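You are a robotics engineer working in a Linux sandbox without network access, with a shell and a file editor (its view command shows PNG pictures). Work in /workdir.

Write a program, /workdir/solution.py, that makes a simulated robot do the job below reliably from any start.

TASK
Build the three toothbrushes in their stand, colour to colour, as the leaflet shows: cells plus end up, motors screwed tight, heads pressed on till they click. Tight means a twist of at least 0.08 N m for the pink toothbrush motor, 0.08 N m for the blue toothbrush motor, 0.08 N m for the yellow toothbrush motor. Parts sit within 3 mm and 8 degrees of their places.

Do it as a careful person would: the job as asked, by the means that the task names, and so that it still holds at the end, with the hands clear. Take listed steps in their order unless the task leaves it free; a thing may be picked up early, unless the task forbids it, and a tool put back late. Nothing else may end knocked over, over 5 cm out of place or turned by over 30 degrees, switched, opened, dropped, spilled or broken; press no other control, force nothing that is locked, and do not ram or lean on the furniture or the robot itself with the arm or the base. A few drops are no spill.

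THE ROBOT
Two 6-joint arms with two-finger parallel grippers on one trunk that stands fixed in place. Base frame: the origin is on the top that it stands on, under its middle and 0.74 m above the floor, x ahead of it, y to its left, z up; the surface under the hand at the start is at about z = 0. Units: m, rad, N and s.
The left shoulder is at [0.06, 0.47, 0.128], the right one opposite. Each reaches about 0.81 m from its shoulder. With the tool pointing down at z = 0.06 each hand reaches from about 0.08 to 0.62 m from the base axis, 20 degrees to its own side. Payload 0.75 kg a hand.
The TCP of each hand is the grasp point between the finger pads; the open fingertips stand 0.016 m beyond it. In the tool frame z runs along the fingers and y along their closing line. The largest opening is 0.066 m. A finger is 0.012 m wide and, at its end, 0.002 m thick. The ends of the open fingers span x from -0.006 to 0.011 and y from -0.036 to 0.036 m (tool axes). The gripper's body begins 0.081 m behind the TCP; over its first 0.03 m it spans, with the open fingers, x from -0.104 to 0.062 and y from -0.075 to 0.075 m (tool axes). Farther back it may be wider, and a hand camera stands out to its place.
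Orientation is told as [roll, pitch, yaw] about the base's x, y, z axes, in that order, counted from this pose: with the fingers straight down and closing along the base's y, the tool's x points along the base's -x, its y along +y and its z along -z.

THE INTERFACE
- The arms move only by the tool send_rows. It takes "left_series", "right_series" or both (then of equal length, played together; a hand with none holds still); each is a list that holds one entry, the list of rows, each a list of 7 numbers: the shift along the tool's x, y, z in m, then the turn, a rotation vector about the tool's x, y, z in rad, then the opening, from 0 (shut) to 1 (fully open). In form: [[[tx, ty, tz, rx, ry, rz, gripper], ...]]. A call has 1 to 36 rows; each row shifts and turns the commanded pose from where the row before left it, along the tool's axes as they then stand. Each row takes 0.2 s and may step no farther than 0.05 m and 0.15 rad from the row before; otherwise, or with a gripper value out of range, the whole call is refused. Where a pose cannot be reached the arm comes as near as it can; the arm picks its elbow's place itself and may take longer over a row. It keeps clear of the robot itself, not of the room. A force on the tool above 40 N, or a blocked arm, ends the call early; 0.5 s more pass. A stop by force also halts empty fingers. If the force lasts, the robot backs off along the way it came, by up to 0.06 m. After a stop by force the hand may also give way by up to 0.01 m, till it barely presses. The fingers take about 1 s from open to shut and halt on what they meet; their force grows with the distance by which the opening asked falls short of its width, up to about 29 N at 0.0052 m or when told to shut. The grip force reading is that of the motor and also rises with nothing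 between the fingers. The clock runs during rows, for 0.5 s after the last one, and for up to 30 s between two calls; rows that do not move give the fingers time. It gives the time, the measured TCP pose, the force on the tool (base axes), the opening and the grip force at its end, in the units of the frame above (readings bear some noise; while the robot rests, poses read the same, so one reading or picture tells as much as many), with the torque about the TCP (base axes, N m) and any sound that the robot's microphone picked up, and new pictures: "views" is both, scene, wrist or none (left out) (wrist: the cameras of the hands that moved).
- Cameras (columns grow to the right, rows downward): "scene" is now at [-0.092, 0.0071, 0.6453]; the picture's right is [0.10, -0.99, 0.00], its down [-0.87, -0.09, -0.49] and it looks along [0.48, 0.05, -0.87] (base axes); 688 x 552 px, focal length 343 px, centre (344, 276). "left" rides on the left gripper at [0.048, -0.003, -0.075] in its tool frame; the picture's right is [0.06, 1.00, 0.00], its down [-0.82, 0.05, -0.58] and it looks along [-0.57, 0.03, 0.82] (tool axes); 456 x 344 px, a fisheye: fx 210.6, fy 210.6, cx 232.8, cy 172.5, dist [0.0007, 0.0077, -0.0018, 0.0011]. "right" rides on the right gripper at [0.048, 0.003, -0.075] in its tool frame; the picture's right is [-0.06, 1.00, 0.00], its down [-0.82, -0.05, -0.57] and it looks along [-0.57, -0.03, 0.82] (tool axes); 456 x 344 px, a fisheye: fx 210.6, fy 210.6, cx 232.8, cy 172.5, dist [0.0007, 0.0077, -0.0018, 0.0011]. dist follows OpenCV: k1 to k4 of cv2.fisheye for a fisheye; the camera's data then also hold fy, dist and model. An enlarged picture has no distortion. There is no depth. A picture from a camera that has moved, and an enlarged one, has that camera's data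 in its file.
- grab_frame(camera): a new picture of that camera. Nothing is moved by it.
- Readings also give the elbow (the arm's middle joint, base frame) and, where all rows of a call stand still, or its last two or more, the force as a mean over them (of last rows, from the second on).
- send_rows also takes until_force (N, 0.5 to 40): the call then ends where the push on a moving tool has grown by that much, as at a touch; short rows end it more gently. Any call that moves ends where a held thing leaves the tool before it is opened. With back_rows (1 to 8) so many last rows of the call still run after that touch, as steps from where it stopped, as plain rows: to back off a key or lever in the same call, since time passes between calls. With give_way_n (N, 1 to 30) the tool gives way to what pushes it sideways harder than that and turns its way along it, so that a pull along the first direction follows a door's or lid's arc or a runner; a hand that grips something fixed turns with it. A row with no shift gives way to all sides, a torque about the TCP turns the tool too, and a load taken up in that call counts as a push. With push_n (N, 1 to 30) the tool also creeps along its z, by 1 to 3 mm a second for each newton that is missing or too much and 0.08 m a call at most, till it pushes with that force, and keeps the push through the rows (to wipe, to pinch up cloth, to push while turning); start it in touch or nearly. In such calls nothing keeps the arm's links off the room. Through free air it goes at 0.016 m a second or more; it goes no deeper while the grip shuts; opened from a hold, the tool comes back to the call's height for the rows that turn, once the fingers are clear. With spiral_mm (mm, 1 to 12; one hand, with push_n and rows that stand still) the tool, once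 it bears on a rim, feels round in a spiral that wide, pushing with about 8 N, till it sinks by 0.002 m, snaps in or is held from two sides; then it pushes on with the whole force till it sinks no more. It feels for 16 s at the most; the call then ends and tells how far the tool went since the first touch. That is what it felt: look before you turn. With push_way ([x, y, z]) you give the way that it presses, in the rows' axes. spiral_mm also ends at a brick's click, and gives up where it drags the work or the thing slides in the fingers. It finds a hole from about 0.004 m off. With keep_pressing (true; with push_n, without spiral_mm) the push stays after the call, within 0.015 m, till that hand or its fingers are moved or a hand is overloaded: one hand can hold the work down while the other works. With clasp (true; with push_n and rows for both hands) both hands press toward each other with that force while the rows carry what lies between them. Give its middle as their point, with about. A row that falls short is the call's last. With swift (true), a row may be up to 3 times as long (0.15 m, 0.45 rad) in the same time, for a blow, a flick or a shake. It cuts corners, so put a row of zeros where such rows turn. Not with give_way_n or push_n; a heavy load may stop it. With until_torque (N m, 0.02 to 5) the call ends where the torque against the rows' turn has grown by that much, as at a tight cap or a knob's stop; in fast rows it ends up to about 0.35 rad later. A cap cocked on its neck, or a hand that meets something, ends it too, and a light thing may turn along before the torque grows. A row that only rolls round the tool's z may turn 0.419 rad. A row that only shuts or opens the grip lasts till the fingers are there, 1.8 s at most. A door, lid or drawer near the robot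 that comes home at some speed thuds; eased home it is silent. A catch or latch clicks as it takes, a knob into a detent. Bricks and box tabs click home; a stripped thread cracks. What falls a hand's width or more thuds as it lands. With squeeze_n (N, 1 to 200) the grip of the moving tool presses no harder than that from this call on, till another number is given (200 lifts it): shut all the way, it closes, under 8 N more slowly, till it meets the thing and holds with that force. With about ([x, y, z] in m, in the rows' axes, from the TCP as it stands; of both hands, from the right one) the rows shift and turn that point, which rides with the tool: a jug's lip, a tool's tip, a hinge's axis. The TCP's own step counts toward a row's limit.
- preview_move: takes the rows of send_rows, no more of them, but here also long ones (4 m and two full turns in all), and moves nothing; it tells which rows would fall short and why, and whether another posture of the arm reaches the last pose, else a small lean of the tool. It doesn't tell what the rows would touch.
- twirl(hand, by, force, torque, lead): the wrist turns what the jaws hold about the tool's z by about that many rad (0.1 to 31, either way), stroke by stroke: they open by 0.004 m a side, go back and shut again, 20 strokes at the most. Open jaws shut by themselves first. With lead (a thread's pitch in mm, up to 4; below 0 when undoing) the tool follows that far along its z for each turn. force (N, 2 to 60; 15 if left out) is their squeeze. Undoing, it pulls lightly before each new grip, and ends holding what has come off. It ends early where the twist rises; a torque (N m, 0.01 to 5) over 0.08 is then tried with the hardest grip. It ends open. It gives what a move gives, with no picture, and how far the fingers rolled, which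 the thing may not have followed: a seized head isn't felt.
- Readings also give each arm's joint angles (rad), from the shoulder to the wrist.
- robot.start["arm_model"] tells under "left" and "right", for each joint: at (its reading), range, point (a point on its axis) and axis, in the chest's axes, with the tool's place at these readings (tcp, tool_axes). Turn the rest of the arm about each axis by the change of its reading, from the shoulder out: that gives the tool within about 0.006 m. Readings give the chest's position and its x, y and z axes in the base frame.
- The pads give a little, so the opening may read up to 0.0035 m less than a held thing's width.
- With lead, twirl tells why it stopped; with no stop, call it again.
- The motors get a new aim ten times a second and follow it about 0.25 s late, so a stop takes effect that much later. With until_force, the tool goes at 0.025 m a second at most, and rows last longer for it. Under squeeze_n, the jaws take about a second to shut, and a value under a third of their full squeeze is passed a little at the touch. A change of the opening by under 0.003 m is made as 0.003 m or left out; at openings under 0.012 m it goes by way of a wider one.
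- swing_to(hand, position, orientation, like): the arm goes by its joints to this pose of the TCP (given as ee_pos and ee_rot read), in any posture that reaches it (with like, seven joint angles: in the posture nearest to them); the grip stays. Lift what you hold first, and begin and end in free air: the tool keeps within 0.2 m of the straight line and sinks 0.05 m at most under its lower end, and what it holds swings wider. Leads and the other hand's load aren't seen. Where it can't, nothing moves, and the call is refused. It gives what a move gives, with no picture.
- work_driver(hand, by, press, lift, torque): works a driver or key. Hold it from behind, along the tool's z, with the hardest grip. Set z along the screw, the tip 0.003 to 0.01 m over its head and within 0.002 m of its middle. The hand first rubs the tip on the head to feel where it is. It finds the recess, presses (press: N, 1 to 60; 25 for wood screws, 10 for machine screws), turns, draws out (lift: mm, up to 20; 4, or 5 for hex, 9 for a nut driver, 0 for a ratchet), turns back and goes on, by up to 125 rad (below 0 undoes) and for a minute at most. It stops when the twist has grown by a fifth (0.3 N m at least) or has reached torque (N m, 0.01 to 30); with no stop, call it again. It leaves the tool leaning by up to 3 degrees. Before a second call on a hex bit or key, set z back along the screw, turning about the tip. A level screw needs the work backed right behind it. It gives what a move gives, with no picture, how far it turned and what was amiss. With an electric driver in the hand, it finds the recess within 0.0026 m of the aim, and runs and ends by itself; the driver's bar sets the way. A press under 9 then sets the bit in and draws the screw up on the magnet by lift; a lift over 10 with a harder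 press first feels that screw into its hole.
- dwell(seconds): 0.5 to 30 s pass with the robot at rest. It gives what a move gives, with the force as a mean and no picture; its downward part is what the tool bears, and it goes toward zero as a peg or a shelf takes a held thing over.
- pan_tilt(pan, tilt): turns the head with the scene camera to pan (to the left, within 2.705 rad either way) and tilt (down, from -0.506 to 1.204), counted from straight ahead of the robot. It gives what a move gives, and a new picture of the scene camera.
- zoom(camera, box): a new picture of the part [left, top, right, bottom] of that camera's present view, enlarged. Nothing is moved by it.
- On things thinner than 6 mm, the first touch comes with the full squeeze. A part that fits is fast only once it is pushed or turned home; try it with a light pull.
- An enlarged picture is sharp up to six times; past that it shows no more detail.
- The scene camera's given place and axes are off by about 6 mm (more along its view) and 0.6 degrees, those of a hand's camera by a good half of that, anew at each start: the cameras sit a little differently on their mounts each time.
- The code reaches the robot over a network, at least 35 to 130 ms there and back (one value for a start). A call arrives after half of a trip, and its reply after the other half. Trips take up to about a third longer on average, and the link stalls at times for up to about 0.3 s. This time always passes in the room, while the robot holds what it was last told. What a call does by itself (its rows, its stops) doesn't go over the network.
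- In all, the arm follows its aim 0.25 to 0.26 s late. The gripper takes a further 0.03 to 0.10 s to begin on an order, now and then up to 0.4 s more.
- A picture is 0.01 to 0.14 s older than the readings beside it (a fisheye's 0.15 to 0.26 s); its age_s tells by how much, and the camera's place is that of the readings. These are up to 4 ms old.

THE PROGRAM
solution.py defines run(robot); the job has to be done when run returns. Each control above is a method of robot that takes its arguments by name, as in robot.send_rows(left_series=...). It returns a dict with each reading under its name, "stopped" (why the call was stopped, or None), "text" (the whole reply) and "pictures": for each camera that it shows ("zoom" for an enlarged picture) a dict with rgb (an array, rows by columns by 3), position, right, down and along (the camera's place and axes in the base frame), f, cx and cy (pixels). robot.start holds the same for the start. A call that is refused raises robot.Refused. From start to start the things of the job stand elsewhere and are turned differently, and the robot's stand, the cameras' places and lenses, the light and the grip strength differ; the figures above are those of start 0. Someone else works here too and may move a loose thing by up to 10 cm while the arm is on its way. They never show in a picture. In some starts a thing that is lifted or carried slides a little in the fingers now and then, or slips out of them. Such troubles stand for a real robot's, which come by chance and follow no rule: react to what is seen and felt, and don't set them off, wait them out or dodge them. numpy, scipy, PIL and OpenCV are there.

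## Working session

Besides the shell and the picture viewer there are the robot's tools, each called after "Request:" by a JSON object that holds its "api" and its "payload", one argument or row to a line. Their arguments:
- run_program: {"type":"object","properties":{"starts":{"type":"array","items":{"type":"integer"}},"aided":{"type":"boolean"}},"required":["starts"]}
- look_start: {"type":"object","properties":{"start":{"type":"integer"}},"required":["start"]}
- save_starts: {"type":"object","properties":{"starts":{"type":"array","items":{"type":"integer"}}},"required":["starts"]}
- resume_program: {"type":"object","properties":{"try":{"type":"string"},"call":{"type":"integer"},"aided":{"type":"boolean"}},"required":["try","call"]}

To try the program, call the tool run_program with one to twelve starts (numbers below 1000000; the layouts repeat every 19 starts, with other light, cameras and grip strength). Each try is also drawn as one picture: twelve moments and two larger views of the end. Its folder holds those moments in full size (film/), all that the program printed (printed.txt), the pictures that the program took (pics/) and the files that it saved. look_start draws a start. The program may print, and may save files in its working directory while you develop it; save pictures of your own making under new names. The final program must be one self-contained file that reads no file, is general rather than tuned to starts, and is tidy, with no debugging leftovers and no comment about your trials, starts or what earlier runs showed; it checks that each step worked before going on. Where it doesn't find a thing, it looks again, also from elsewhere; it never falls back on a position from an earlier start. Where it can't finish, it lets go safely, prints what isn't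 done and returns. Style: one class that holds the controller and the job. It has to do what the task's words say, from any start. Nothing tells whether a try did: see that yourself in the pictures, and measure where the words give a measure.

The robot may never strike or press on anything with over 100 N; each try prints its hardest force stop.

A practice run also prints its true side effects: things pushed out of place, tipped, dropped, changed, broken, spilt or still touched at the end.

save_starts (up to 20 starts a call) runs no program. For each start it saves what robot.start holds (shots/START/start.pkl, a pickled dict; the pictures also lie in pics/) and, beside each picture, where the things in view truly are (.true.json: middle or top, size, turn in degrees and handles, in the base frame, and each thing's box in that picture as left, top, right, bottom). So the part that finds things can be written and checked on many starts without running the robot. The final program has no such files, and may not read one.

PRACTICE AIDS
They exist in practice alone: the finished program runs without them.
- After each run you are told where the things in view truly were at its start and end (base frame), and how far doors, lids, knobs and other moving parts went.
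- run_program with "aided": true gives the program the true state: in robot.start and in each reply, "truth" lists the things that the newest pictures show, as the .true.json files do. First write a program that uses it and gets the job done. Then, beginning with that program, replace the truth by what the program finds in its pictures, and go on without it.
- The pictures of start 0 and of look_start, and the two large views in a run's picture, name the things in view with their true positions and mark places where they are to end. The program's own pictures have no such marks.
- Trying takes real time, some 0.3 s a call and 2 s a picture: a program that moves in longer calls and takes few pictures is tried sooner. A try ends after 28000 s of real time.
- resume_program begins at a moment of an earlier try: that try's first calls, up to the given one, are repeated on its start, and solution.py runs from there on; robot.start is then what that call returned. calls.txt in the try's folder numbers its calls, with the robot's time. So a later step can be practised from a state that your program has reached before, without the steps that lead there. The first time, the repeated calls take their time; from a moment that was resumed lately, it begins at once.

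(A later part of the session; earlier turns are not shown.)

```bash
cd /workdir && cat src/e_plan.py
```

```text
# ---------------------------------------------------------------------------------------------------------------------
# The hand, what it must keep clear of, and the choice of grasps and ways

FULL_OPENING, FINGERTIP, PAD_X = 0.066, 0.0152, 0.0034
SPARE_OPENINGS, ELBOW_ROOM = (0.005, 0.007, 0.009, 0.012, 0.016), 0.09
EASY_COST = 2.6
LEANS = np.radians([0] + [side * lean for lean in (12, 24, 36, 47, 58, 72, 90, 110, 130) for side in (1, -1)])


def finger_section(z):
    """The spans of a finger along the tool's x and, counted from half the opening, along its y."""
    back = FINGERTIP - z
    return (-0.0016 - 0.354 * back, 0.0084 + 0.198 * back), (0.099 * back, min(0.0015 + 0.473 * back, 0.040))


def finger_shapes(opening, up_to=-0.081):
    corners = np.vstack([rectangle(*finger_section(z), z) for z in (FINGERTIP, up_to)]) + opening / 2 * Y
    return [solid(corners * [1, side, 1], BLACK) for side in (1, -1)]


def hand_balls(opening):
    """Balls that fill the hand, with a margin that grows away from the fingertips; rows of centre and radius."""
    balls = []
    for z in (0.0148, 0.011, 0.006, 0.0, -0.008, -0.018, -0.030, -0.045, -0.063):
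        (x0, x1), (y0, y1) = finger_section(z)
        radius = (y1 - y0) / 2
        balls += [(x, side * (opening / 2 + y0 + radius), z, radius + 0.06 * (FINGERTIP - z))
                  for x in np.linspace(x0 + 0.7 * radius, x1 - 0.7 * radius, 3) for side in (1, -1)]
    balls += [(x, y, -0.096, 0.021) for x in (-0.027, 0, 0.027) for y in np.linspace(-0.063, 0.063, 6)]
    balls += [(0.050, 0, -0.077, 0.021), (-0.052, 0, -0.120, 0.028), (0, 0, -0.14, 0.045), (0, 0, -0.2, 0.05)]
    balls += [(x, y, z, 0.021) for x, z in ((-0.072, -0.104), (-0.090, -0.098), (-0.088, -0.118)) for y in (-0.01, 0.01)]
    return np.array(balls)


def load_balls(part, held):
    """Balls that fill a part which is held at this pose in the tool frame."""
    balls = [(*apply(held, z * Z), radius) for radius, low, high in part.form.bulk
             for z in np.linspace(low + 0.6 * radius, high - 0.6 * radius, 2 + int((high - low) / radius))]
    return np.array(balls)


def prism(pose, half, corner=0.0):
    """An obstacle: a box whose upright edges are rounded by corner."""
    half = np.asarray(half, float)
    return Record(back=inverse(pose), half=half, corner=corner, centre=pose[:3, 3], extent=np.abs(pose[:3, :3]) @ half)


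def post(pose, radius, low, high):
    return prism(pose @ frame((low + high) / 2 * Z), (radius, radius, (high - low) / 2), radius)


def part_obstacles(form, pose):
    return [post(pose, radius + 0.001, low, high) for radius, low, high in form.bulk]


def fixed_obstacles():
    """The board with the stand and the holders, and the bounds of the workplace: wall, curtain and shelf."""
    obstacles = [prism(frame(), (*BOARD_HALF, BOARD_TOP)), prism(frame(), (0.030, 0.094, STAND_TOP)),
                 prism(frame(), (0.0345, 0.0985, 0.019)), prism(frame(0.5 * X), (0.195, 1, 1)),
                 prism(frame(0.8 * Y), (1, 0.19, 1)), prism(frame((0.5, 0, 0.9)), (0.37, 1, 0.22))]
    for y in HOLDER_Y:
        obstacles += [prism(frame((0.060, y, 0)), (0.015, 0.017, 0.022)), post(frame((-0.030, y, 0)), 0.0115, 0, 0.028),
                      post(frame((0.060, -y, 0)), 0.009, 0, 0.024), post(frame((0, -y, 0)), 0.004, 0, 0.028),
                      post(frame((-0.060, -y, 0)), 0.004, 0, 0.021)]
    return obstacles


def robot_obstacles(arms):
    """The arms' feet, and the camera mast, which leans backwards and behind which no arm is to reach."""
    bases = [flattened(base_pose(arm, arm.errors)) for arm in arms]
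    mast = shifted(bases[0], (bases[1] - bases[0])[:3, 3] / 2)
    feet = [base @ frame(arm.shoulder * [1, 1, 0]) for arm, base in zip(arms, bases)]
    return ([post(mast, 0.045, 0, 0.03), prism(mast @ frame(-0.25 * X), (0.28, 0.03, 0.7), 0.03)]
            + [post(foot, radius, 0, height) for foot in feet for radius, height in ((0.085, 0.04), (0.055, 0.16))])


def gaps(points, radii, obstacles, most=0.03):
    """How far each ball is from the table and the obstacles, counted up to most."""
    flat, radii = points.reshape(-1, 3), np.broadcast_to(radii, points.shape[:-1]).ravel()
    gap, under = np.minimum(flat[:, 2] - radii, most), flat[:, 2] - radii - most
    for obstacle in obstacles:
        near = np.flatnonzero(under < obstacle.centre[2] + obstacle.extent[2])
        for axis in (1, 0):
            near = near[np.abs(flat[near, axis] - obstacle.centre[axis]) < obstacle.extent[axis] + radii[near] + most]
        if len(near):
            beyond = np.abs(apply(obstacle.back, flat[near])) - obstacle.half
            corner = beyond[:, :2] + obstacle.corner
            side = norm(np.maximum(corner, 0)) + np.minimum(corner.max(1), 0) - obstacle.corner
            distance = np.hypot(np.maximum(side, 0), np.maximum(beyond[:, 2], 0))
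            distance += np.minimum(np.maximum(side, beyond[:, 2]), 0)
            gap[near] = np.minimum(gap[near], distance - radii[near])
    return gap.reshape(points.shape[:-1])


def arm_balls(arm, joints, balls):
    """The centres and radii of the hand's and the forearm's balls in the world, for rows of joint angles."""
    base, parts = base_pose(arm, arm.errors), links(arm, joints)
    hand = balls[:, :3] @ np.swapaxes(parts.tool[:, :3, :3], 1, 2) + parts.tool[:, None, :3, 3]
    forearm = parts.wrist[:, None] + (parts.elbow - parts.wrist)[:, None] * np.linspace(0.2, 1, 5)[:, None]
    return apply(base, np.concatenate([hand, forearm], axis=1)), np.concatenate([balls[:, 3], np.full(5, 0.05)])


def clearance(arm, joints, balls, obstacles):
    return gaps(*arm_balls(arm, joints, balls), obstacles).min(axis=1)


def foot_room(arm, joints):
    """How much nearer to the arm's own foot the gripper's body and the camera on its back may surely come."""
    points = links(arm, joints).tool[..., None, :3, :] @ np.array([(-0.007, 0, -0.114, 1), (-0.11, 0, -0.133, 1)])[..., None]
    return np.min(norm(points[..., 0] - arm.shoulder + 0.056 * Z) - [0.20, 0.15], axis=-1)


def slack(arm, joints, leeway=0.0):
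    """How far, in rad, each posture is from a joint's end, a straight elbow or wrist, the wall behind or the foot."""
    low, high = arm.limits[:, 0] + 0.1, arm.limits[:, 1] - 0.1
    low[2], low[4] = arm.lean + 0.25, 0.25
    inside = np.minimum(joints - low, high - joints).min(axis=-1)
    out = -np.sin(joints[..., 1] + arm.lean) * arm.lengths[0] * np.sin(joints[..., 0])
    return np.minimum(inside, np.minimum(ELBOW_ROOM - out, 2 * (foot_room(arm, joints) + leeway)) / arm.lengths[0])


def straight(start, end, step=0.01):
    """Tool poses along the straight way from start to end, both included."""
    change = offset(end, start)
    count = int(np.ceil(max(norm(change[:3]) / step, norm(change[3:]) / (4 * step), 1)))
    return np.array([nudged(start, change * share) for share in np.linspace(0, 1, count + 1)])


def swing(start, end):
    """Joint angles along the even turn of all joints from start to end, both included."""
    return np.linspace(start, end, 2 + int(np.sum(np.abs(end - start) * [50, 50, 40, 20, 20, 12])))


def raised(arm, joints, height):
    """Joint angles that lift the tool: straight up as far as the arm allows, then on by the shoulder or the elbow."""
    start = tool_pose(arm, joints)
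    way = joints_for(arm, straight(start, shifted(start, height * Z)))
    good = (slack(arm, way[1:]) > min(slack(arm, joints), 0.05) - 0.05) & (np.abs(np.diff(way, axis=0)).max(axis=1) < 0.3)
    if good.all():
        return way
    way = way[:1 + np.argmin(good)]
    turn = -np.eye(6)[1 if way[-1, 1] > 0.1 else 2]
    reached, further = tool_pose(arm, way[-1] + np.outer([0, 0.1], turn))[:, 2, 3] - start[2, 3]
    return np.vstack([way, swing(way[-1], way[-1] + turn * 0.1 * (height - reached) / max(further - reached, 0.02))[1:]])


def rest_joints(arm):
    """A posture high beside the work, out of the other arm's and the scene camera's way."""
    position = arm.shoulder * [1, 1, 0] + rotation(-arm.side * 0.5 * Z) @ [0.26, 0, 0.275]
    return solve_joints(arm, frame(position, rotation(-arm.side * 1.1 * Z) @ rotation(0.1 * Y) @ TOOL_DOWN))


def point_slopes(arm, point):
    """Where this point of the tool frame is, and how it moves with each joint."""
    places = tool_pose(arm, true_joints(arm) + 1e-5 * np.eye(7, 6)) @ [*point, 1]
    return places[6, :3], (places[:6, :3] - places[6, :3]).T / 1e-5


def foot_slopes(arm):
    return point_slopes(arm, arm.load.pose[:3, 3])


def foot_height(arm):
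    return foot_slopes(arm)[0][2]


def hover_joints(arm, pose, height):
    """The posture from which the shoulder alone lowers the held part's foot from this height to the pose."""
    joints = joints_for(arm, pose @ inverse(arm.load.pose)) + np.outer([0, -0.03], np.eye(6)[1])
    low, high = (tool_pose(arm, joints) @ arm.load.pose)[:, 2, 3]
    return joints[0] + (joints[1] - joints[0]) * (height - low) / (high - low)


def least_jog(effects, miss):
    """The turns of one or two joints, which have these effects, that take the miss out with the least scatter."""
    best = Record(cost=np.inf, turns=None)
    for chosen in (list(some) for count in (1, 2) for some in combinations(range(6), count)):
        damped, wanted = np.vstack([effects[:, chosen], 0.03 * np.eye(len(chosen))]), np.pad(miss, (0, len(chosen)))
        angles = np.linalg.lstsq(damped, wanted, rcond=None)[0]
        cost = np.sum((damped @ angles - wanted) ** 2) + 0.3 * np.sum((JOG_SCATTER[chosen] * damped) ** 2)
        if cost < best.cost:
            best = Record(cost=cost, turns=angles @ np.eye(6)[chosen])
    return best.turns


def way_choices(arm, start, goal):
    """Ways to try: how high to rise from the start, the postures to pass, and from how high to come down to the goal."""
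    heights = tool_pose(arm, np.array([start, goal]))[:, 2, 3]
    levels = [heights.min(), *(heights.max() + np.array([0, 0.03, 0.06, 0.10])), *np.arange(heights.max() + 0.15, 0.35, 0.05)]
    for via in ([], [rest_joints(arm)]):
        for level in levels:
            yield max(level - heights[0], 0), via, max(level - heights[1], 0)
    chance = np.random.default_rng(0)
    for count in range(400):
        via = [start + share * (goal - start) + chance.normal([0, -0.2, 0, 0, 0, 0], [0.15, 0.25, 0.3, 0.3, 0.3, 0.6])
               for share in np.sort(chance.random(1 + count % 2))]
        if slack(arm, np.array(via)).min() > 0:
            yield 0.25 * chance.random() ** 2, via, 0.25 * chance.random() ** 2


def find_way(arm, start, goal, balls, obstacles):
    """The legs of the clearest short way between two postures, or None, and how much room that way lacks."""
    ends = clearance(arm, np.array([start, goal]), balls, obstacles)
    best = Record(legs=None, lack=np.inf)
    for count, (rise, via, fall) in enumerate(way_choices(arm, start, goal)):
        if best.lack < 0.002 + 0.00005 * count:
            break
        up, down = raised(arm, start, rise), raised(arm, goal, fall)
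        stops = [up[-1], *via, down[-1]]
        legs = [up, *(swing(a, b) for a, b in zip(stops, stops[1:])), down[::-1]]
        way = np.vstack(legs)
        tools = tool_pose(arm, way)[:, :3, 3]
        gone = np.concatenate([[0], np.cumsum(norm(np.diff(tools, axis=0)) + 0.05 * norm(np.diff(way, axis=0)))])
        wanted = np.minimum(np.minimum(ends[0] + 0.15 * gone, ends[1] + 0.15 * (gone[-1] - gone)), 0.018)
        room = clearance(arm, way, balls, obstacles)
        if foot_room(arm, way).min() < min(foot_room(arm, way[[0, -1]]).min(), 0) - 0.003:
            continue
        if np.max(wanted - room) < best.lack - 0.001 and np.all(room > np.minimum(wanted - 0.003, 0.0005)):
            best = Record(legs=legs, lack=np.max(wanted - room), count=count)
    return best


def vantage(arm, target, distance, heading, obstacles):
    """The posture from which the hand camera, looking as steeply as it can, sees the target past the fingers, or None."""
    choices = np.array([(lean, turn) for lean in np.arange(0.2, -0.9, -0.2) for turn in np.arange(-1.6, 1.7, 0.4)])
    tools = np.tile(np.eye(4), (len(choices), 1, 1))
    tools[:, :3, :3] = turns(Z, heading + choices[:, 1]) @ turns(Y, choices[:, 0]) @ TOOL_DOWN
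    tools[:, :3, 3] = target - tools[:, :3, :3] @ (arm.eye[:3, 3] + distance * rotation(-0.2 * Y) @ Z)
    joints = joints_for(arm, tools)
    costs = 4 * (choices[:, 0] - 0.2) ** 2 + choices[:, 1] ** 2
    usable = (slack(arm, joints) > 0.05) & (clearance(arm, joints, hand_balls(FULL_OPENING), obstacles) > 0.012)
    return joints[usable][np.argmin(costs[usable])] if usable.any() else None


def grasp_pose(height, aside, depth, spin, lean):
    """The tool's pose in the part's frame: the pads close across the part's axis at this height."""
    return frame(height * Z, rotation(spin * Z) @ rotation(lean * Y) @ TOOL_DOWN) @ frame((-PAD_X - aside, 0, -depth))


@cache
def all_grasps(kind):
    """The grasps of a part by way of holding it and by spin, and how far each must draw back to be clear of it."""
    form = FORMS[kind]
    heights, asides, _, widths, leans = np.array([(*grip, lean) for grip in form.grips for lean in LEANS]).T
    poses = np.array([[grasp_pose(*grip[:3], spin, lean) for spin in SPINS] for grip in form.grips for lean in LEANS])
    ranks = 0.15 * (np.arange(len(leans)) // len(LEANS)) + 0.4 * (asides != 0)
    askew = 0.6 * np.abs(np.sin(2 * SPINS)) * (kind == 'handle')
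    past_bristles = 0.15 * np.outer(np.abs(leans) < 0.5, np.sin(SPINS) ** 2) * (kind == 'head')
    return Record(poses=poses, widths=widths, backoffs=np.maximum(0.04, 0.022 + (form.length - heights) * np.cos(leans)),
                  costs=ranks[:, None] + askew + past_bristles)


def rate_stations(arm, tools, opening, backoff, lift, obstacles):
    """The cost of working at each of these tool poses, coming along the fingers and going straight up, or reverse."""
    costs = np.full(len(tools), np.inf)
    chosen = np.flatnonzero((tools[:, 2, 2] < 0.1) & (np.abs(tools[:, 2, 1]) < 0.72))
    ways = np.tile(tools[chosen], (5, 1, 1, 1))
    ways[1:4, :, :3, 3] -= ways[0, :, :3, 2] * backoff[chosen, None] * np.array([0.25, 0.6, 1])[:, None, None]
    ways[4, :, 2, 3] += lift
    joints = joints_for(arm, ways)
    room = slack(arm, joints, 0.042).min(axis=0)
    usable = (room > 0) & (np.ptp(joints, axis=0).max(axis=1) < 0.9)
    tips, clear = np.full((2, len(chosen)), 0.01)
    for postures in joints:
        gap = gaps(*arm_balls(arm, postures[usable], hand_balls(opening)), obstacles, 0.01)
        tips[usable], clear[usable] = np.minimum(tips[usable], gap[:, :18].min(1)), np.minimum(clear[usable], gap[:, 18:].min(1))
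        usable &= (tips > 0) & (clear > -0.002)
    tilt = np.arccos(np.clip(-ways[0, :, 2, 2], -1, 1))
    cost = (0.7 * tilt ** 2 + 2 * ways[0, :, 2, 1] ** 2 + ramp(room, 0.3, 0) ** 2
            + 2 * ramp(tips, 0.004, 0) ** 2 + 3 * ramp(clear, 0.01, -0.002) ** 2
            + 0.03 * joints[0, :, 3] ** 2 + 0.02 * joints[0, :, 5] ** 2)
    for failed in arm.shunned:
        cost += 2 * np.exp(-np.sum(((ways[0] - failed)[:, :3] / [0.4, 0.4, 0.4, 0.02]) ** 2, axis=(1, 2)))
    costs[chosen] = np.where(usable, cost, np.inf)
    return costs


def rate_grasps(arm, part, pose, obstacles, lift=0.03, wanted=True):
    """The cost of each of the part's grasps when it is at this pose; only the wanted ways of holding it are rated."""
    grasps = all_grasps(part.kind)
    costs = np.full(grasps.costs.shape, np.inf)
    for width in set(grasps.widths[np.broadcast_to(wanted, len(costs))]):
        ways = (grasps.widths == width) & wanted
        costs[ways] = rate_stations(arm, (pose @ grasps.poses[ways]).reshape(-1, 4, 4), width + SPARE_OPENINGS[0],
                                    np.repeat(grasps.backoffs[ways], len(SPINS)), lift, obstacles).reshape(-1, len(SPINS))
    return costs + grasps.costs


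def roomy_opening(arm, tool, width, obstacles):
    """The widest opening for a thing of this width that the obstacles allow at this pose of the tool."""
    joints = joints_for(arm, straight(tool, tool @ frame(-0.03 * Z)))
    clear = [clearance(arm, joints, hand_balls(width + spare), obstacles).min() for spare in SPARE_OPENINGS]
    return width + max(spare for spare, gap in zip(SPARE_OPENINGS, clear) if gap > min(clear[0] - 0.0003, 0.003))


def spun(costs):
    """For each spin of the part, the costs of its grasps."""
    return np.array([np.roll(costs, -spin, axis=1) for spin in range(len(SPINS))])


def best_move(arm, part, goal, costs, fits, pocket=None):
    """The cheapest of the moves whose costs are given by spin at the goal, way of holding and spin of the grasp."""
    fits, grasps = list(fits), all_grasps(part.kind)
    spin, way, turn = np.unravel_index(np.argmin(costs[fits]), costs[fits].shape)
    return Record(arm=arm, part=part, cost=costs[fits].min(), grasp=grasps.poses[way, turn], backoff=grasps.backoffs[way],
                  width=grasps.widths[way], goal=goal @ frame(axes=rotation(SPINS[fits[spin]] * Z)), pocket=pocket)


def rate_seating(arm, part, pocket, obstacles):
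    """The costs of seating the part, by its spin in the seat, way of holding and spin of the grasp."""
    form = part.form
    return spun(rate_grasps(arm, part, over_pocket(pocket, form.seat), obstacles, form.rim - form.seat + 0.015))


def plan_direct(arms, part, pockets, obstacles):
    """The cheapest move that brings the part straight to one of the pockets, and the least cost of taking it."""
    moves, least = [], np.inf
    for arm in arms:
        taking = rate_grasps(arm, part, part.pose, obstacles)
        least = min(least, taking.min())
        moves += [best_move(arm, part, over_pocket(pocket, part.form.seat),
                            taking + rate_seating(arm, part, pocket, obstacles), part.form.fits, pocket) for pocket in pockets]
    return min(moves, key=lambda move: move.cost), least


def free_poses(part, obstacles):
    """The upright and the lying poses at which the part may be set down on the board or on the table before it."""
    form = part.form
    spots = lattice([-0.2, -0.16, -0.125, -0.066, 0.062], np.arange(-0.24, 0.25, 0.04))
    sections = np.outer([0, 0.5, 1], form.length * Z)

    def free(pose):
        points = apply(pose, sections)
        beside = np.column_stack([points[:, :2], ground(points) + 0.019])
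        return np.ptp(ground(points)) == 0 and min(gaps(beside, 0.0, obstacles).min(),
                                                   gaps(beside + 0.02 * Z, 0.01, obstacles).min()) > 0.0185
    lies = [pose for heading in SPINS[::3] for pose in lying(form, spots[::2], heading)]
    return list(filter(free, standing(spots))), list(filter(free, lies))


def detour_cost(part):
    """What it costs to set the part down on its way; a head stands badly on its own."""
    return 3.0 if part.kind == 'head' else 1.0


def plan_detour(arms, part, pockets, now, later, limit):
    """The cheapest move under the limit to a free place from which the part can later reach a pocket, or None."""
    fits, best = list(part.form.fits), None
    taking = {arm.name: rate_grasps(arm, part, part.pose, now) for arm in arms}
    seating = {arm.name: np.min([rate_seating(arm, part, pocket, later)[fits].min(axis=0) for pocket in pockets], axis=0)
               for arm in arms}

    def rate(arm, pose, obstacles, other_end, most):
        wanted = other_end[arm.name].min(axis=1) < most
        return spun(rate_grasps(arm, part, pose, obstacles, wanted=wanted)) + other_end[arm.name]
    upright, lies = free_poses(part, now)
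    least = min(costs.min() for costs in seating.values())
    for poses, spins in ((upright, range(24)), (lies, [0, 12] if len(fits) < 24 else range(24))):
        for pose in poses:
            extra = detour_cost(part) + norm(pose[:3, 3] - part.pose[:3, 3]) + 0.5 * (poses is lies)
            first = [rate(arm, pose, now, taking, limit - extra - least) for arm in arms]
            left = limit - extra - min(costs.min() for costs in first)
            if left > least:
                second = np.min([rate(arm, pose, later, seating, left).min(axis=(1, 2)) for arm in arms], axis=0) + extra
                for arm, costs in zip(arms, first):
                    move = best_move(arm, part, pose, costs + second[:, None, None], spins)
                    if move.cost < limit:
                        best, limit = move, move.cost
    return best




def plan_aside(arm, obstacles):
    """The cheapest move that sets the held part down on a free place."""
    part, load = arm.load.part, arm.load
    spins = [frame(axes=rotation(spin * Z)) for spin in SPINS]
    goals = np.array([pose @ spin for poses in free_poses(part, obstacles) for pose in poses for spin in spins])
    costs = rate_stations(arm, goals @ inverse(load.pose), load.width + SPARE_OPENINGS[0], np.full(len(goals), load.backoff),
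                          0.03, obstacles) + 3 * norm(goals[:, :2, 3] - tool_pose(arm)[:2, 3])
    return Record(arm=arm, part=part, cost=costs.min(), goal=goals[np.argmin(costs)], pocket=None)
```

```bash
cd /workdir && cat src/f_search.py src/i_job.py
```

```text
# ---------------------------------------------------------------------------------------------------------------------
# Searching: points of known colour are tried at many poses, and the best poses are fitted to the edges

LEAFLET_FACE = frame(axes=rotation((0.47 - np.pi / 2) * Y))
LEAFLET = [mark(apply(LEAFLET_FACE, rectangle((0, 0.297), (-0.21, 0.21), 0)), LEAFLET_FACE[:3, 2], WHITE, WOOD),
           solid(apply(LEAFLET_FACE, block((0, 0.297), (-0.21, 0.21), (-0.004, -0.002), ANY).points), WHITE, WOOD)]


def probes(*groups):
    """Joins groups of (points, colour, weight) into one set of probes; a weight below 0 rules that colour out."""
    return Record(points=np.vstack([points for points, _, _ in groups]),
                  colours=np.concatenate([np.full(len(points), colour) for points, colour, _ in groups]),
                  weights=np.concatenate([np.full(len(points), weight / len(points)) for points, _, weight in groups]))


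def board_probes():
    rim = np.vstack([lattice([-1, 1], np.linspace(-0.9, 0.9, 6)), lattice([-0.6, 0, 0.6], [-1, 1])])
    inside, outside = (np.column_stack([rim * (BOARD_HALF + way), np.full(len(rim), 0.01)]) for way in (-0.012, 0.016))
    labels = [([(-0.021, y, STAND_TOP), (-0.030, y, 0.035)], colour, 0.1) for colour, y in POCKET_Y.items()]
    return probes((inside, GREEN, 0.35), (outside, WOOD, 0.35), *labels)


def leaflet_probes():
    inside = np.vstack([lattice([0.01], np.linspace(-0.2, 0.2, 9), [0]), lattice([0.03, 0.06, 0.09], [-0.2, 0.2], [0])])
    outside = np.vstack([lattice([-0.012], np.linspace(-0.2, 0.2, 9), [0]), lattice([0.01, 0.04], [-0.225, 0.225], [0])])
    return probes((apply(LEAFLET_FACE, inside), WHITE, 0.7), (apply(LEAFLET_FACE, outside), WOOD, 0.3))


def part_probes(part):
    groups = []
    for colour, weight in ((part.colour, 1.0), (WHITE, 0.5)):
        shapes = [shape for shape in part.shapes if shape.colour == colour and shape.planes is not None]
        for shape in shapes:
            corners = lattice([-1, 1], [-1, 1], [-1, 0, 1] if np.ptp(shape.points[:, 2]) > 0.02 else [0])
            points = shape.centre + corners * np.ptp(shape.points, axis=0) * [0.22, 0.22, 0.4]
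            groups.append((points, colour, weight / len(shapes)))
    if part.kind == 'ring':
        groups.append((circle(0.017, 0.004, sides=6), part.colour, -1.0))
    return probes(*groups)


def weigh_colours(views):
    """Notes for each view how much each pixel speaks for each colour or, showing board or table, against it."""
    for view in views:
        shares = colour_shares(view.rgb)[1:-1, 1:-1]
        background = shares[..., GREEN] + shares[..., WOOD]
        shares[..., [GREEN, WOOD]] *= 2
        view.evidence = np.pad(shares - background[..., None], [(1, 1), (1, 1), (0, 0)])
        blank([view], view.covers)


def blank(views, covers):
    """Takes the pixels that show these known things out of the evidence."""
    for view in views:
        columns, rows = (np.arange(1, size, 3) for size in view.size)
        far = view.pose[:3, 3] + 2 * rays(view, lattice(columns, rows))
        mask = covered(view, far, covers).reshape(len(columns), len(rows)).T.astype(np.uint8)
        mask = cv2.resize(mask, view.size.tolist(), interpolation=cv2.INTER_NEAREST)
        view.evidence[cv2.dilate(mask, np.ones((3, 3), np.uint8)) > 0] = 0


def support(views, points, colours):
    """The evidence, summed over the views, that the points have these colours."""
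    total = np.zeros(points.shape[:-1])
    for view in views:
        pixels = np.rint(np.clip(project(view, points), 0, view.size - 1)).astype(int)
        total += view.evidence[pixels[..., 1], pixels[..., 0], colours]
    return total


def likeliest(views, probe, poses, count, apart):
    """The poses with the most evidence whose probes lie at least so far apart from each other's on average."""
    points = probe.points @ np.swapaxes(poses[:, :3, :3], 1, 2) + poses[:, None, :3, 3]
    scores = np.maximum(support(views, points, probe.colours), np.where(probe.weights < 0, 0, -np.inf)) @ probe.weights
    order, chosen = np.argsort(-scores)[:np.sum(scores > max(0.5 * scores.max(initial=0), 0.2))], []
    while len(order) and len(chosen) < count:
        chosen.append(poses[order[0]])
        order = order[norm(points[order] - points[order[0]]).mean(axis=1) > apart]
    return chosen


def flat_poses(xs, ys, yaws):
    places = lattice(xs, ys, yaws)
    poses = np.tile(np.eye(4), (len(places), 1, 1))
    poses[:, :2, 3], poses[:, :3, :3] = places[:, :2], turns(Z, places[:, 2])
    return poses


def find_board(view):
    """The board's pose in the frame in which the view is posed, or None."""
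    poses = flat_poses(np.arange(0.10, 0.45, 0.012), np.arange(-0.25, 0.25, 0.012), np.arange(-0.9, 0.91, 0.06))
    spread = np.diag([0.02, 0.02, 0.012, 0.02, 0.02, 0.05]) ** 2
    weigh_colours([view])
    fits = [fit([view], BOARD, pose, spread, (16, 10, 6, 3, 2)) for pose in likeliest([view], board_probes(), poses, 3, 0.02)]
    best = max(fits, key=lambda found: found.hits, default=None)
    return best.pose if best and best.hits > 60 and best.share > 0.3 else None


def find_leaflet(views):
    poses = flat_poses(np.arange(0.10, 0.3, 0.006), np.arange(-0.2, 0.2, 0.008), np.arange(-0.3, 0.31, 0.05))
    spread = np.diag([0.01, 0.01, 0.0005, 0.001, 0.001, 0.03]) ** 2
    for pose in likeliest(views, leaflet_probes(), poses, 1, 0):
        return fit(views, LEAFLET[:1], pose, spread, (8, 4, 2), [(BOARD, np.eye(4))], 8).pose


def coloured_spots(views, colour, spots, heights):
    """Which of the spots have something of this colour over them."""
    points = standing(spots)[:, :3, 3] + np.multiply.outer(heights, Z)[:, None]
    return support(views, points, colour).max(axis=0) > 0.25


def find_clutter(views):
    """Heaps of the parts' colours that are far larger than any part, as circles (middle, radius) that fill them."""
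    xs, ys, heaps = np.arange(-0.3, 0.35, 0.005), np.arange(-0.6, 0.6, 0.005), []
    spots = lattice(xs, ys)
    for colour in COLOUR_NAMES:
        mask = coloured_spots(views, colour, spots, [0.025]).reshape(len(xs), len(ys)).astype(np.uint8)
        mask = cv2.morphologyEx(mask, cv2.MORPH_CLOSE, np.ones((3, 3), np.uint8))
        depth = 0.005 * cv2.distanceTransform(np.pad(mask, 1), cv2.DIST_L2, 5)[1:-1, 1:-1].ravel()
        while depth.max() > 0.032:
            heaps.append((spots[depth.argmax()], depth.max()))
            depth[norm(spots - heaps[-1][0]) < depth.max()] = 0
    return heaps


def resting_poses(part, spots):
    """The poses, standing and lying, that put the part's colour over these spots."""
    form = part.form
    height = next(shape.centre[2] for shape in part.shapes if shape.colour == part.colour)
    spins = [frame(axes=rotation(spin * Z)) for spin in SPINS[:form.symmetry:2]]
    upright = [standing(spots) @ spin for spin in spins]
    flat = [lying(form, spots + (form.length / 2 - height) * np.array([np.cos(heading), np.sin(heading)]), heading)
            for heading in SPINS]
    return np.concatenate(upright), np.concatenate([poses @ spin for poses in flat for spin in spins[::3]])


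def pose_spread(part, pose, shift, height, tilt, turn):
    """The covariance of a resting part's pose; it tilts and turns about its middle, and spins only if that shows."""
    axis, lever = pose[:3, 2], np.eye(6)
    lever[:3, 3:] = cross(np.eye(3), -part.form.length / 2 * axis).T
    across = np.eye(3) - np.outer(axis, axis)
    spread = np.diag([shift, shift, height, 0, 0, 0]) ** 2
    spread[3:, 3:] = (across @ np.diag([tilt, tilt, turn]) ** 2 @ across
                      + np.outer(axis, axis) * (turn if part.form.symmetry > 1 else 1e-4) ** 2)
    return lever @ spread @ lever.T


def stack_spread(pose, height):
    """The covariance of the pose of a part in the stand: it leans with its handle, which has some play in its pocket."""
    lever = np.eye(6)
    lever[:3, 3:] = cross(np.eye(3), (pose[2, 3] - 0.038) * Z).T
    return lever @ np.diag([0.001, 0.001, height, 0.03, 0.03, 0.03]) ** 2 @ lever.T


def find_candidates(views, part, spots, covers, count):
    """Fits of the part at the likeliest poses over these spots."""
    spots = spots[coloured_spots(views, part.colour, spots, [0.004, 0.012, 0.021, 0.03])]
    fits = []
    for poses, height, tilt in zip(resting_poses(part, spots), (0.001, 0.003), (0.01, 0.15)):
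        for pose in likeliest(views, part_probes(part), poses, count, 0.018):
            spread = pose_spread(part, pose, 0.005, height, tilt, 0.25)
            fits.append(fit(views, part.shapes, pose, spread, (10, 6, 3, 2), covers, 4))
    return fits


def fit_spin(views, part, found, covers, spins):
    """Fits a part whose section is not round again from these further spins, and gives the best of the fits."""
    if part.form.symmetry == 1:
        return found
    starts = [found.pose @ frame(axes=rotation(spin * Z)) for spin in spins]
    return max([found] + [fit(views, part.shapes, start, pose_spread(part, start, 0.001, 0.0005, 0.01, 0.2), (4, 3, 2), covers, 4)
                          for start in starts], key=lambda result: result.hits)
    # Deciding --------------------------------------------------------------------------------------------------------

    def open_pockets(self, part):
        filled = [other.pocket for other in self.parts if other.kind == part.kind]
        return [pocket for pocket in POCKET_Y if pocket not in filled and part.colour in (pocket, PURPLE)]

    def obstacles_later(self, part):
        """What may be in the part's way when its turn comes: the steps before it and its own in the other pockets."""
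        earlier = KINDS[:KINDS.index(part.kind)]
        seats = [(kind, pocket) for pocket in POCKET_Y for kind in earlier + [part.kind] * (part.colour not in (pocket, PURPLE))]
        return (self.obstacles([part] + [other for other in self.parts if other.kind in earlier])
                + [piece for kind, pocket in seats for piece in part_obstacles(FORMS[kind], over_pocket(pocket, FORMS[kind].home))])

    def best_order(self, parts):
        """The cost of seating the parts in their best order, and the first move of that order."""
        best = Record(cost=np.inf if parts else 0, move=None)
        for part in parts:
            move, taking = plan_direct(self.arms, part, self.open_pockets(part), self.obstacles([part]))
            pose, part.pose, part.pocket = part.pose, over_pocket(move.pocket, part.form.home), move.pocket
            rest = self.best_order([other for other in parts if other is not part])
            part.pose, part.pocket = pose, None
            cost = min(move.cost, taking + detour_cost(part) + 2, 30) ** 2 + 0.95 * rest.cost
            if cost < best.cost:
                best = Record(cost=cost, move=move)
        return best

    def detour(self, move):
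        """A cheaper move for the same part by way of a free place, or None."""
        part = move.part
        return plan_detour(self.arms, part, self.open_pockets(part), self.obstacles([part]), self.obstacles_later(part),
                           min(move.cost - 0.3, 15))

    def choose_move(self, kind):
        """The next move of this step, or None. A part that the work would shut in is first laid out in the open."""
        loose = [part for part in self.known_parts() if part.pocket is None]
        for part in loose:
            if part.kind != kind:
                move, taking = plan_direct(self.arms, part, self.open_pockets(part), self.obstacles_later(part))
                now = self.obstacles([part])
                if move.cost > EASY_COST and min(rate_grasps(arm, part, part.pose, now).min() for arm in self.arms) < taking - 0.3:
                    move = self.detour(move)
                    if move:
                        return move
        move = self.best_order([part for part in loose if part.kind == kind]).move
        if move and move.cost > EASY_COST:
            move = self.detour(move) or move
        return move if move and np.isfinite(move.cost) else None

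    # The job ---------------------------------------------------------------------------------------------------------

    def prepare(self):
        for arm in self.arms:
            self.align_aim(arm)
            self.calibrate_eye(arm)
        for arm in self.arms:
            self.follow(arm, [swing(true_joints(arm), rest_joints(arm))], still=2)

    def advance(self):
        """Does the next thing that the leaflet's first unfinished step needs."""
        for part in self.parts:
            if part.kind == 'motor' and part.pocket is not None and not part.done:
                self.screw(part)
                return
        kind = next(part.kind for part in self.parts if not part.done)
        move = self.choose_move(kind)
        if move is None:
            raise RuntimeError(f'no {kind} is found within reach')
        self.trace('MOVE', part=move.part.name, arm=move.arm.name, cost=move.cost, lean=np.degrees(np.arccos(-move.grasp[2, 2])), w=move.width * 1000, pocket=move.pocket, goal=move.goal[:3, 3] * 1000)
        stations = [move.part.pose @ move.grasp, move.goal @ move.grasp]
        barred = [tool for tool in stations if not self.may_reach(move.arm, tool)]
        move.arm.shunned += barred or stations
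        if barred:
            return
        if self.come_near(move) and self.take(move):
            (self.set_down if move.pocket is None else self.seat)(move)
        del move.arm.shunned[-2:]

    def clear_hands(self):
        """Lifts both hands out of the work, sets down what they hold and parks them."""
        for arm in self.arms:
            if arm.load and arm.opening < arm.load.width - 0.006:
                arm.load = None
            if not arm.load:
                self.set_grip(arm, arm.opening + 0.006)
            arm.trim, height = np.zeros(6), foot_height(arm) if arm.load else tool_pose(arm)[2, 3]
            if height < 0.25:
                self.rise(arm, 0.25 - height)
            self.align_aim(arm)
        for arm in self.arms:
            if arm.load:
                self.set_down(plan_aside(arm, self.obstacles()))
        for arm in self.arms:
            self.park(arm)

    def attempt(self, *actions):
        """Does the actions in turn; tells whether they all went through."""
        try:
            for action in actions:
                action()
        except (RuntimeError, self.robot.Refused) as trouble:
            print(f'Trouble: {trouble}')
            self.trace('TROUBLE', why=str(trouble))
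            return False
        return True

    def build(self):
        """Works through the leaflet. After any trouble the hands are cleared and the work is looked over anew."""
        going, troubles = self.attempt(self.prepare, self.survey), 0
        for _ in range(MOST_STEPS):
            troubles += not going
            if troubles > MOST_TROUBLES or all(part.done for part in self.parts):
                break
            going = self.attempt(self.advance) if going else self.attempt(self.clear_hands, self.survey)
        if not (going and self.attempt(*(partial(self.park, arm) for arm in self.arms))):
            self.attempt(self.clear_hands)
        undone = [part.name for part in self.parts if not part.done]
        print('Not done: ' + ', '.join(undone) if undone else 'All three toothbrushes are built.')


def run(robot):
    ToothbrushBuilder(robot).build()
```

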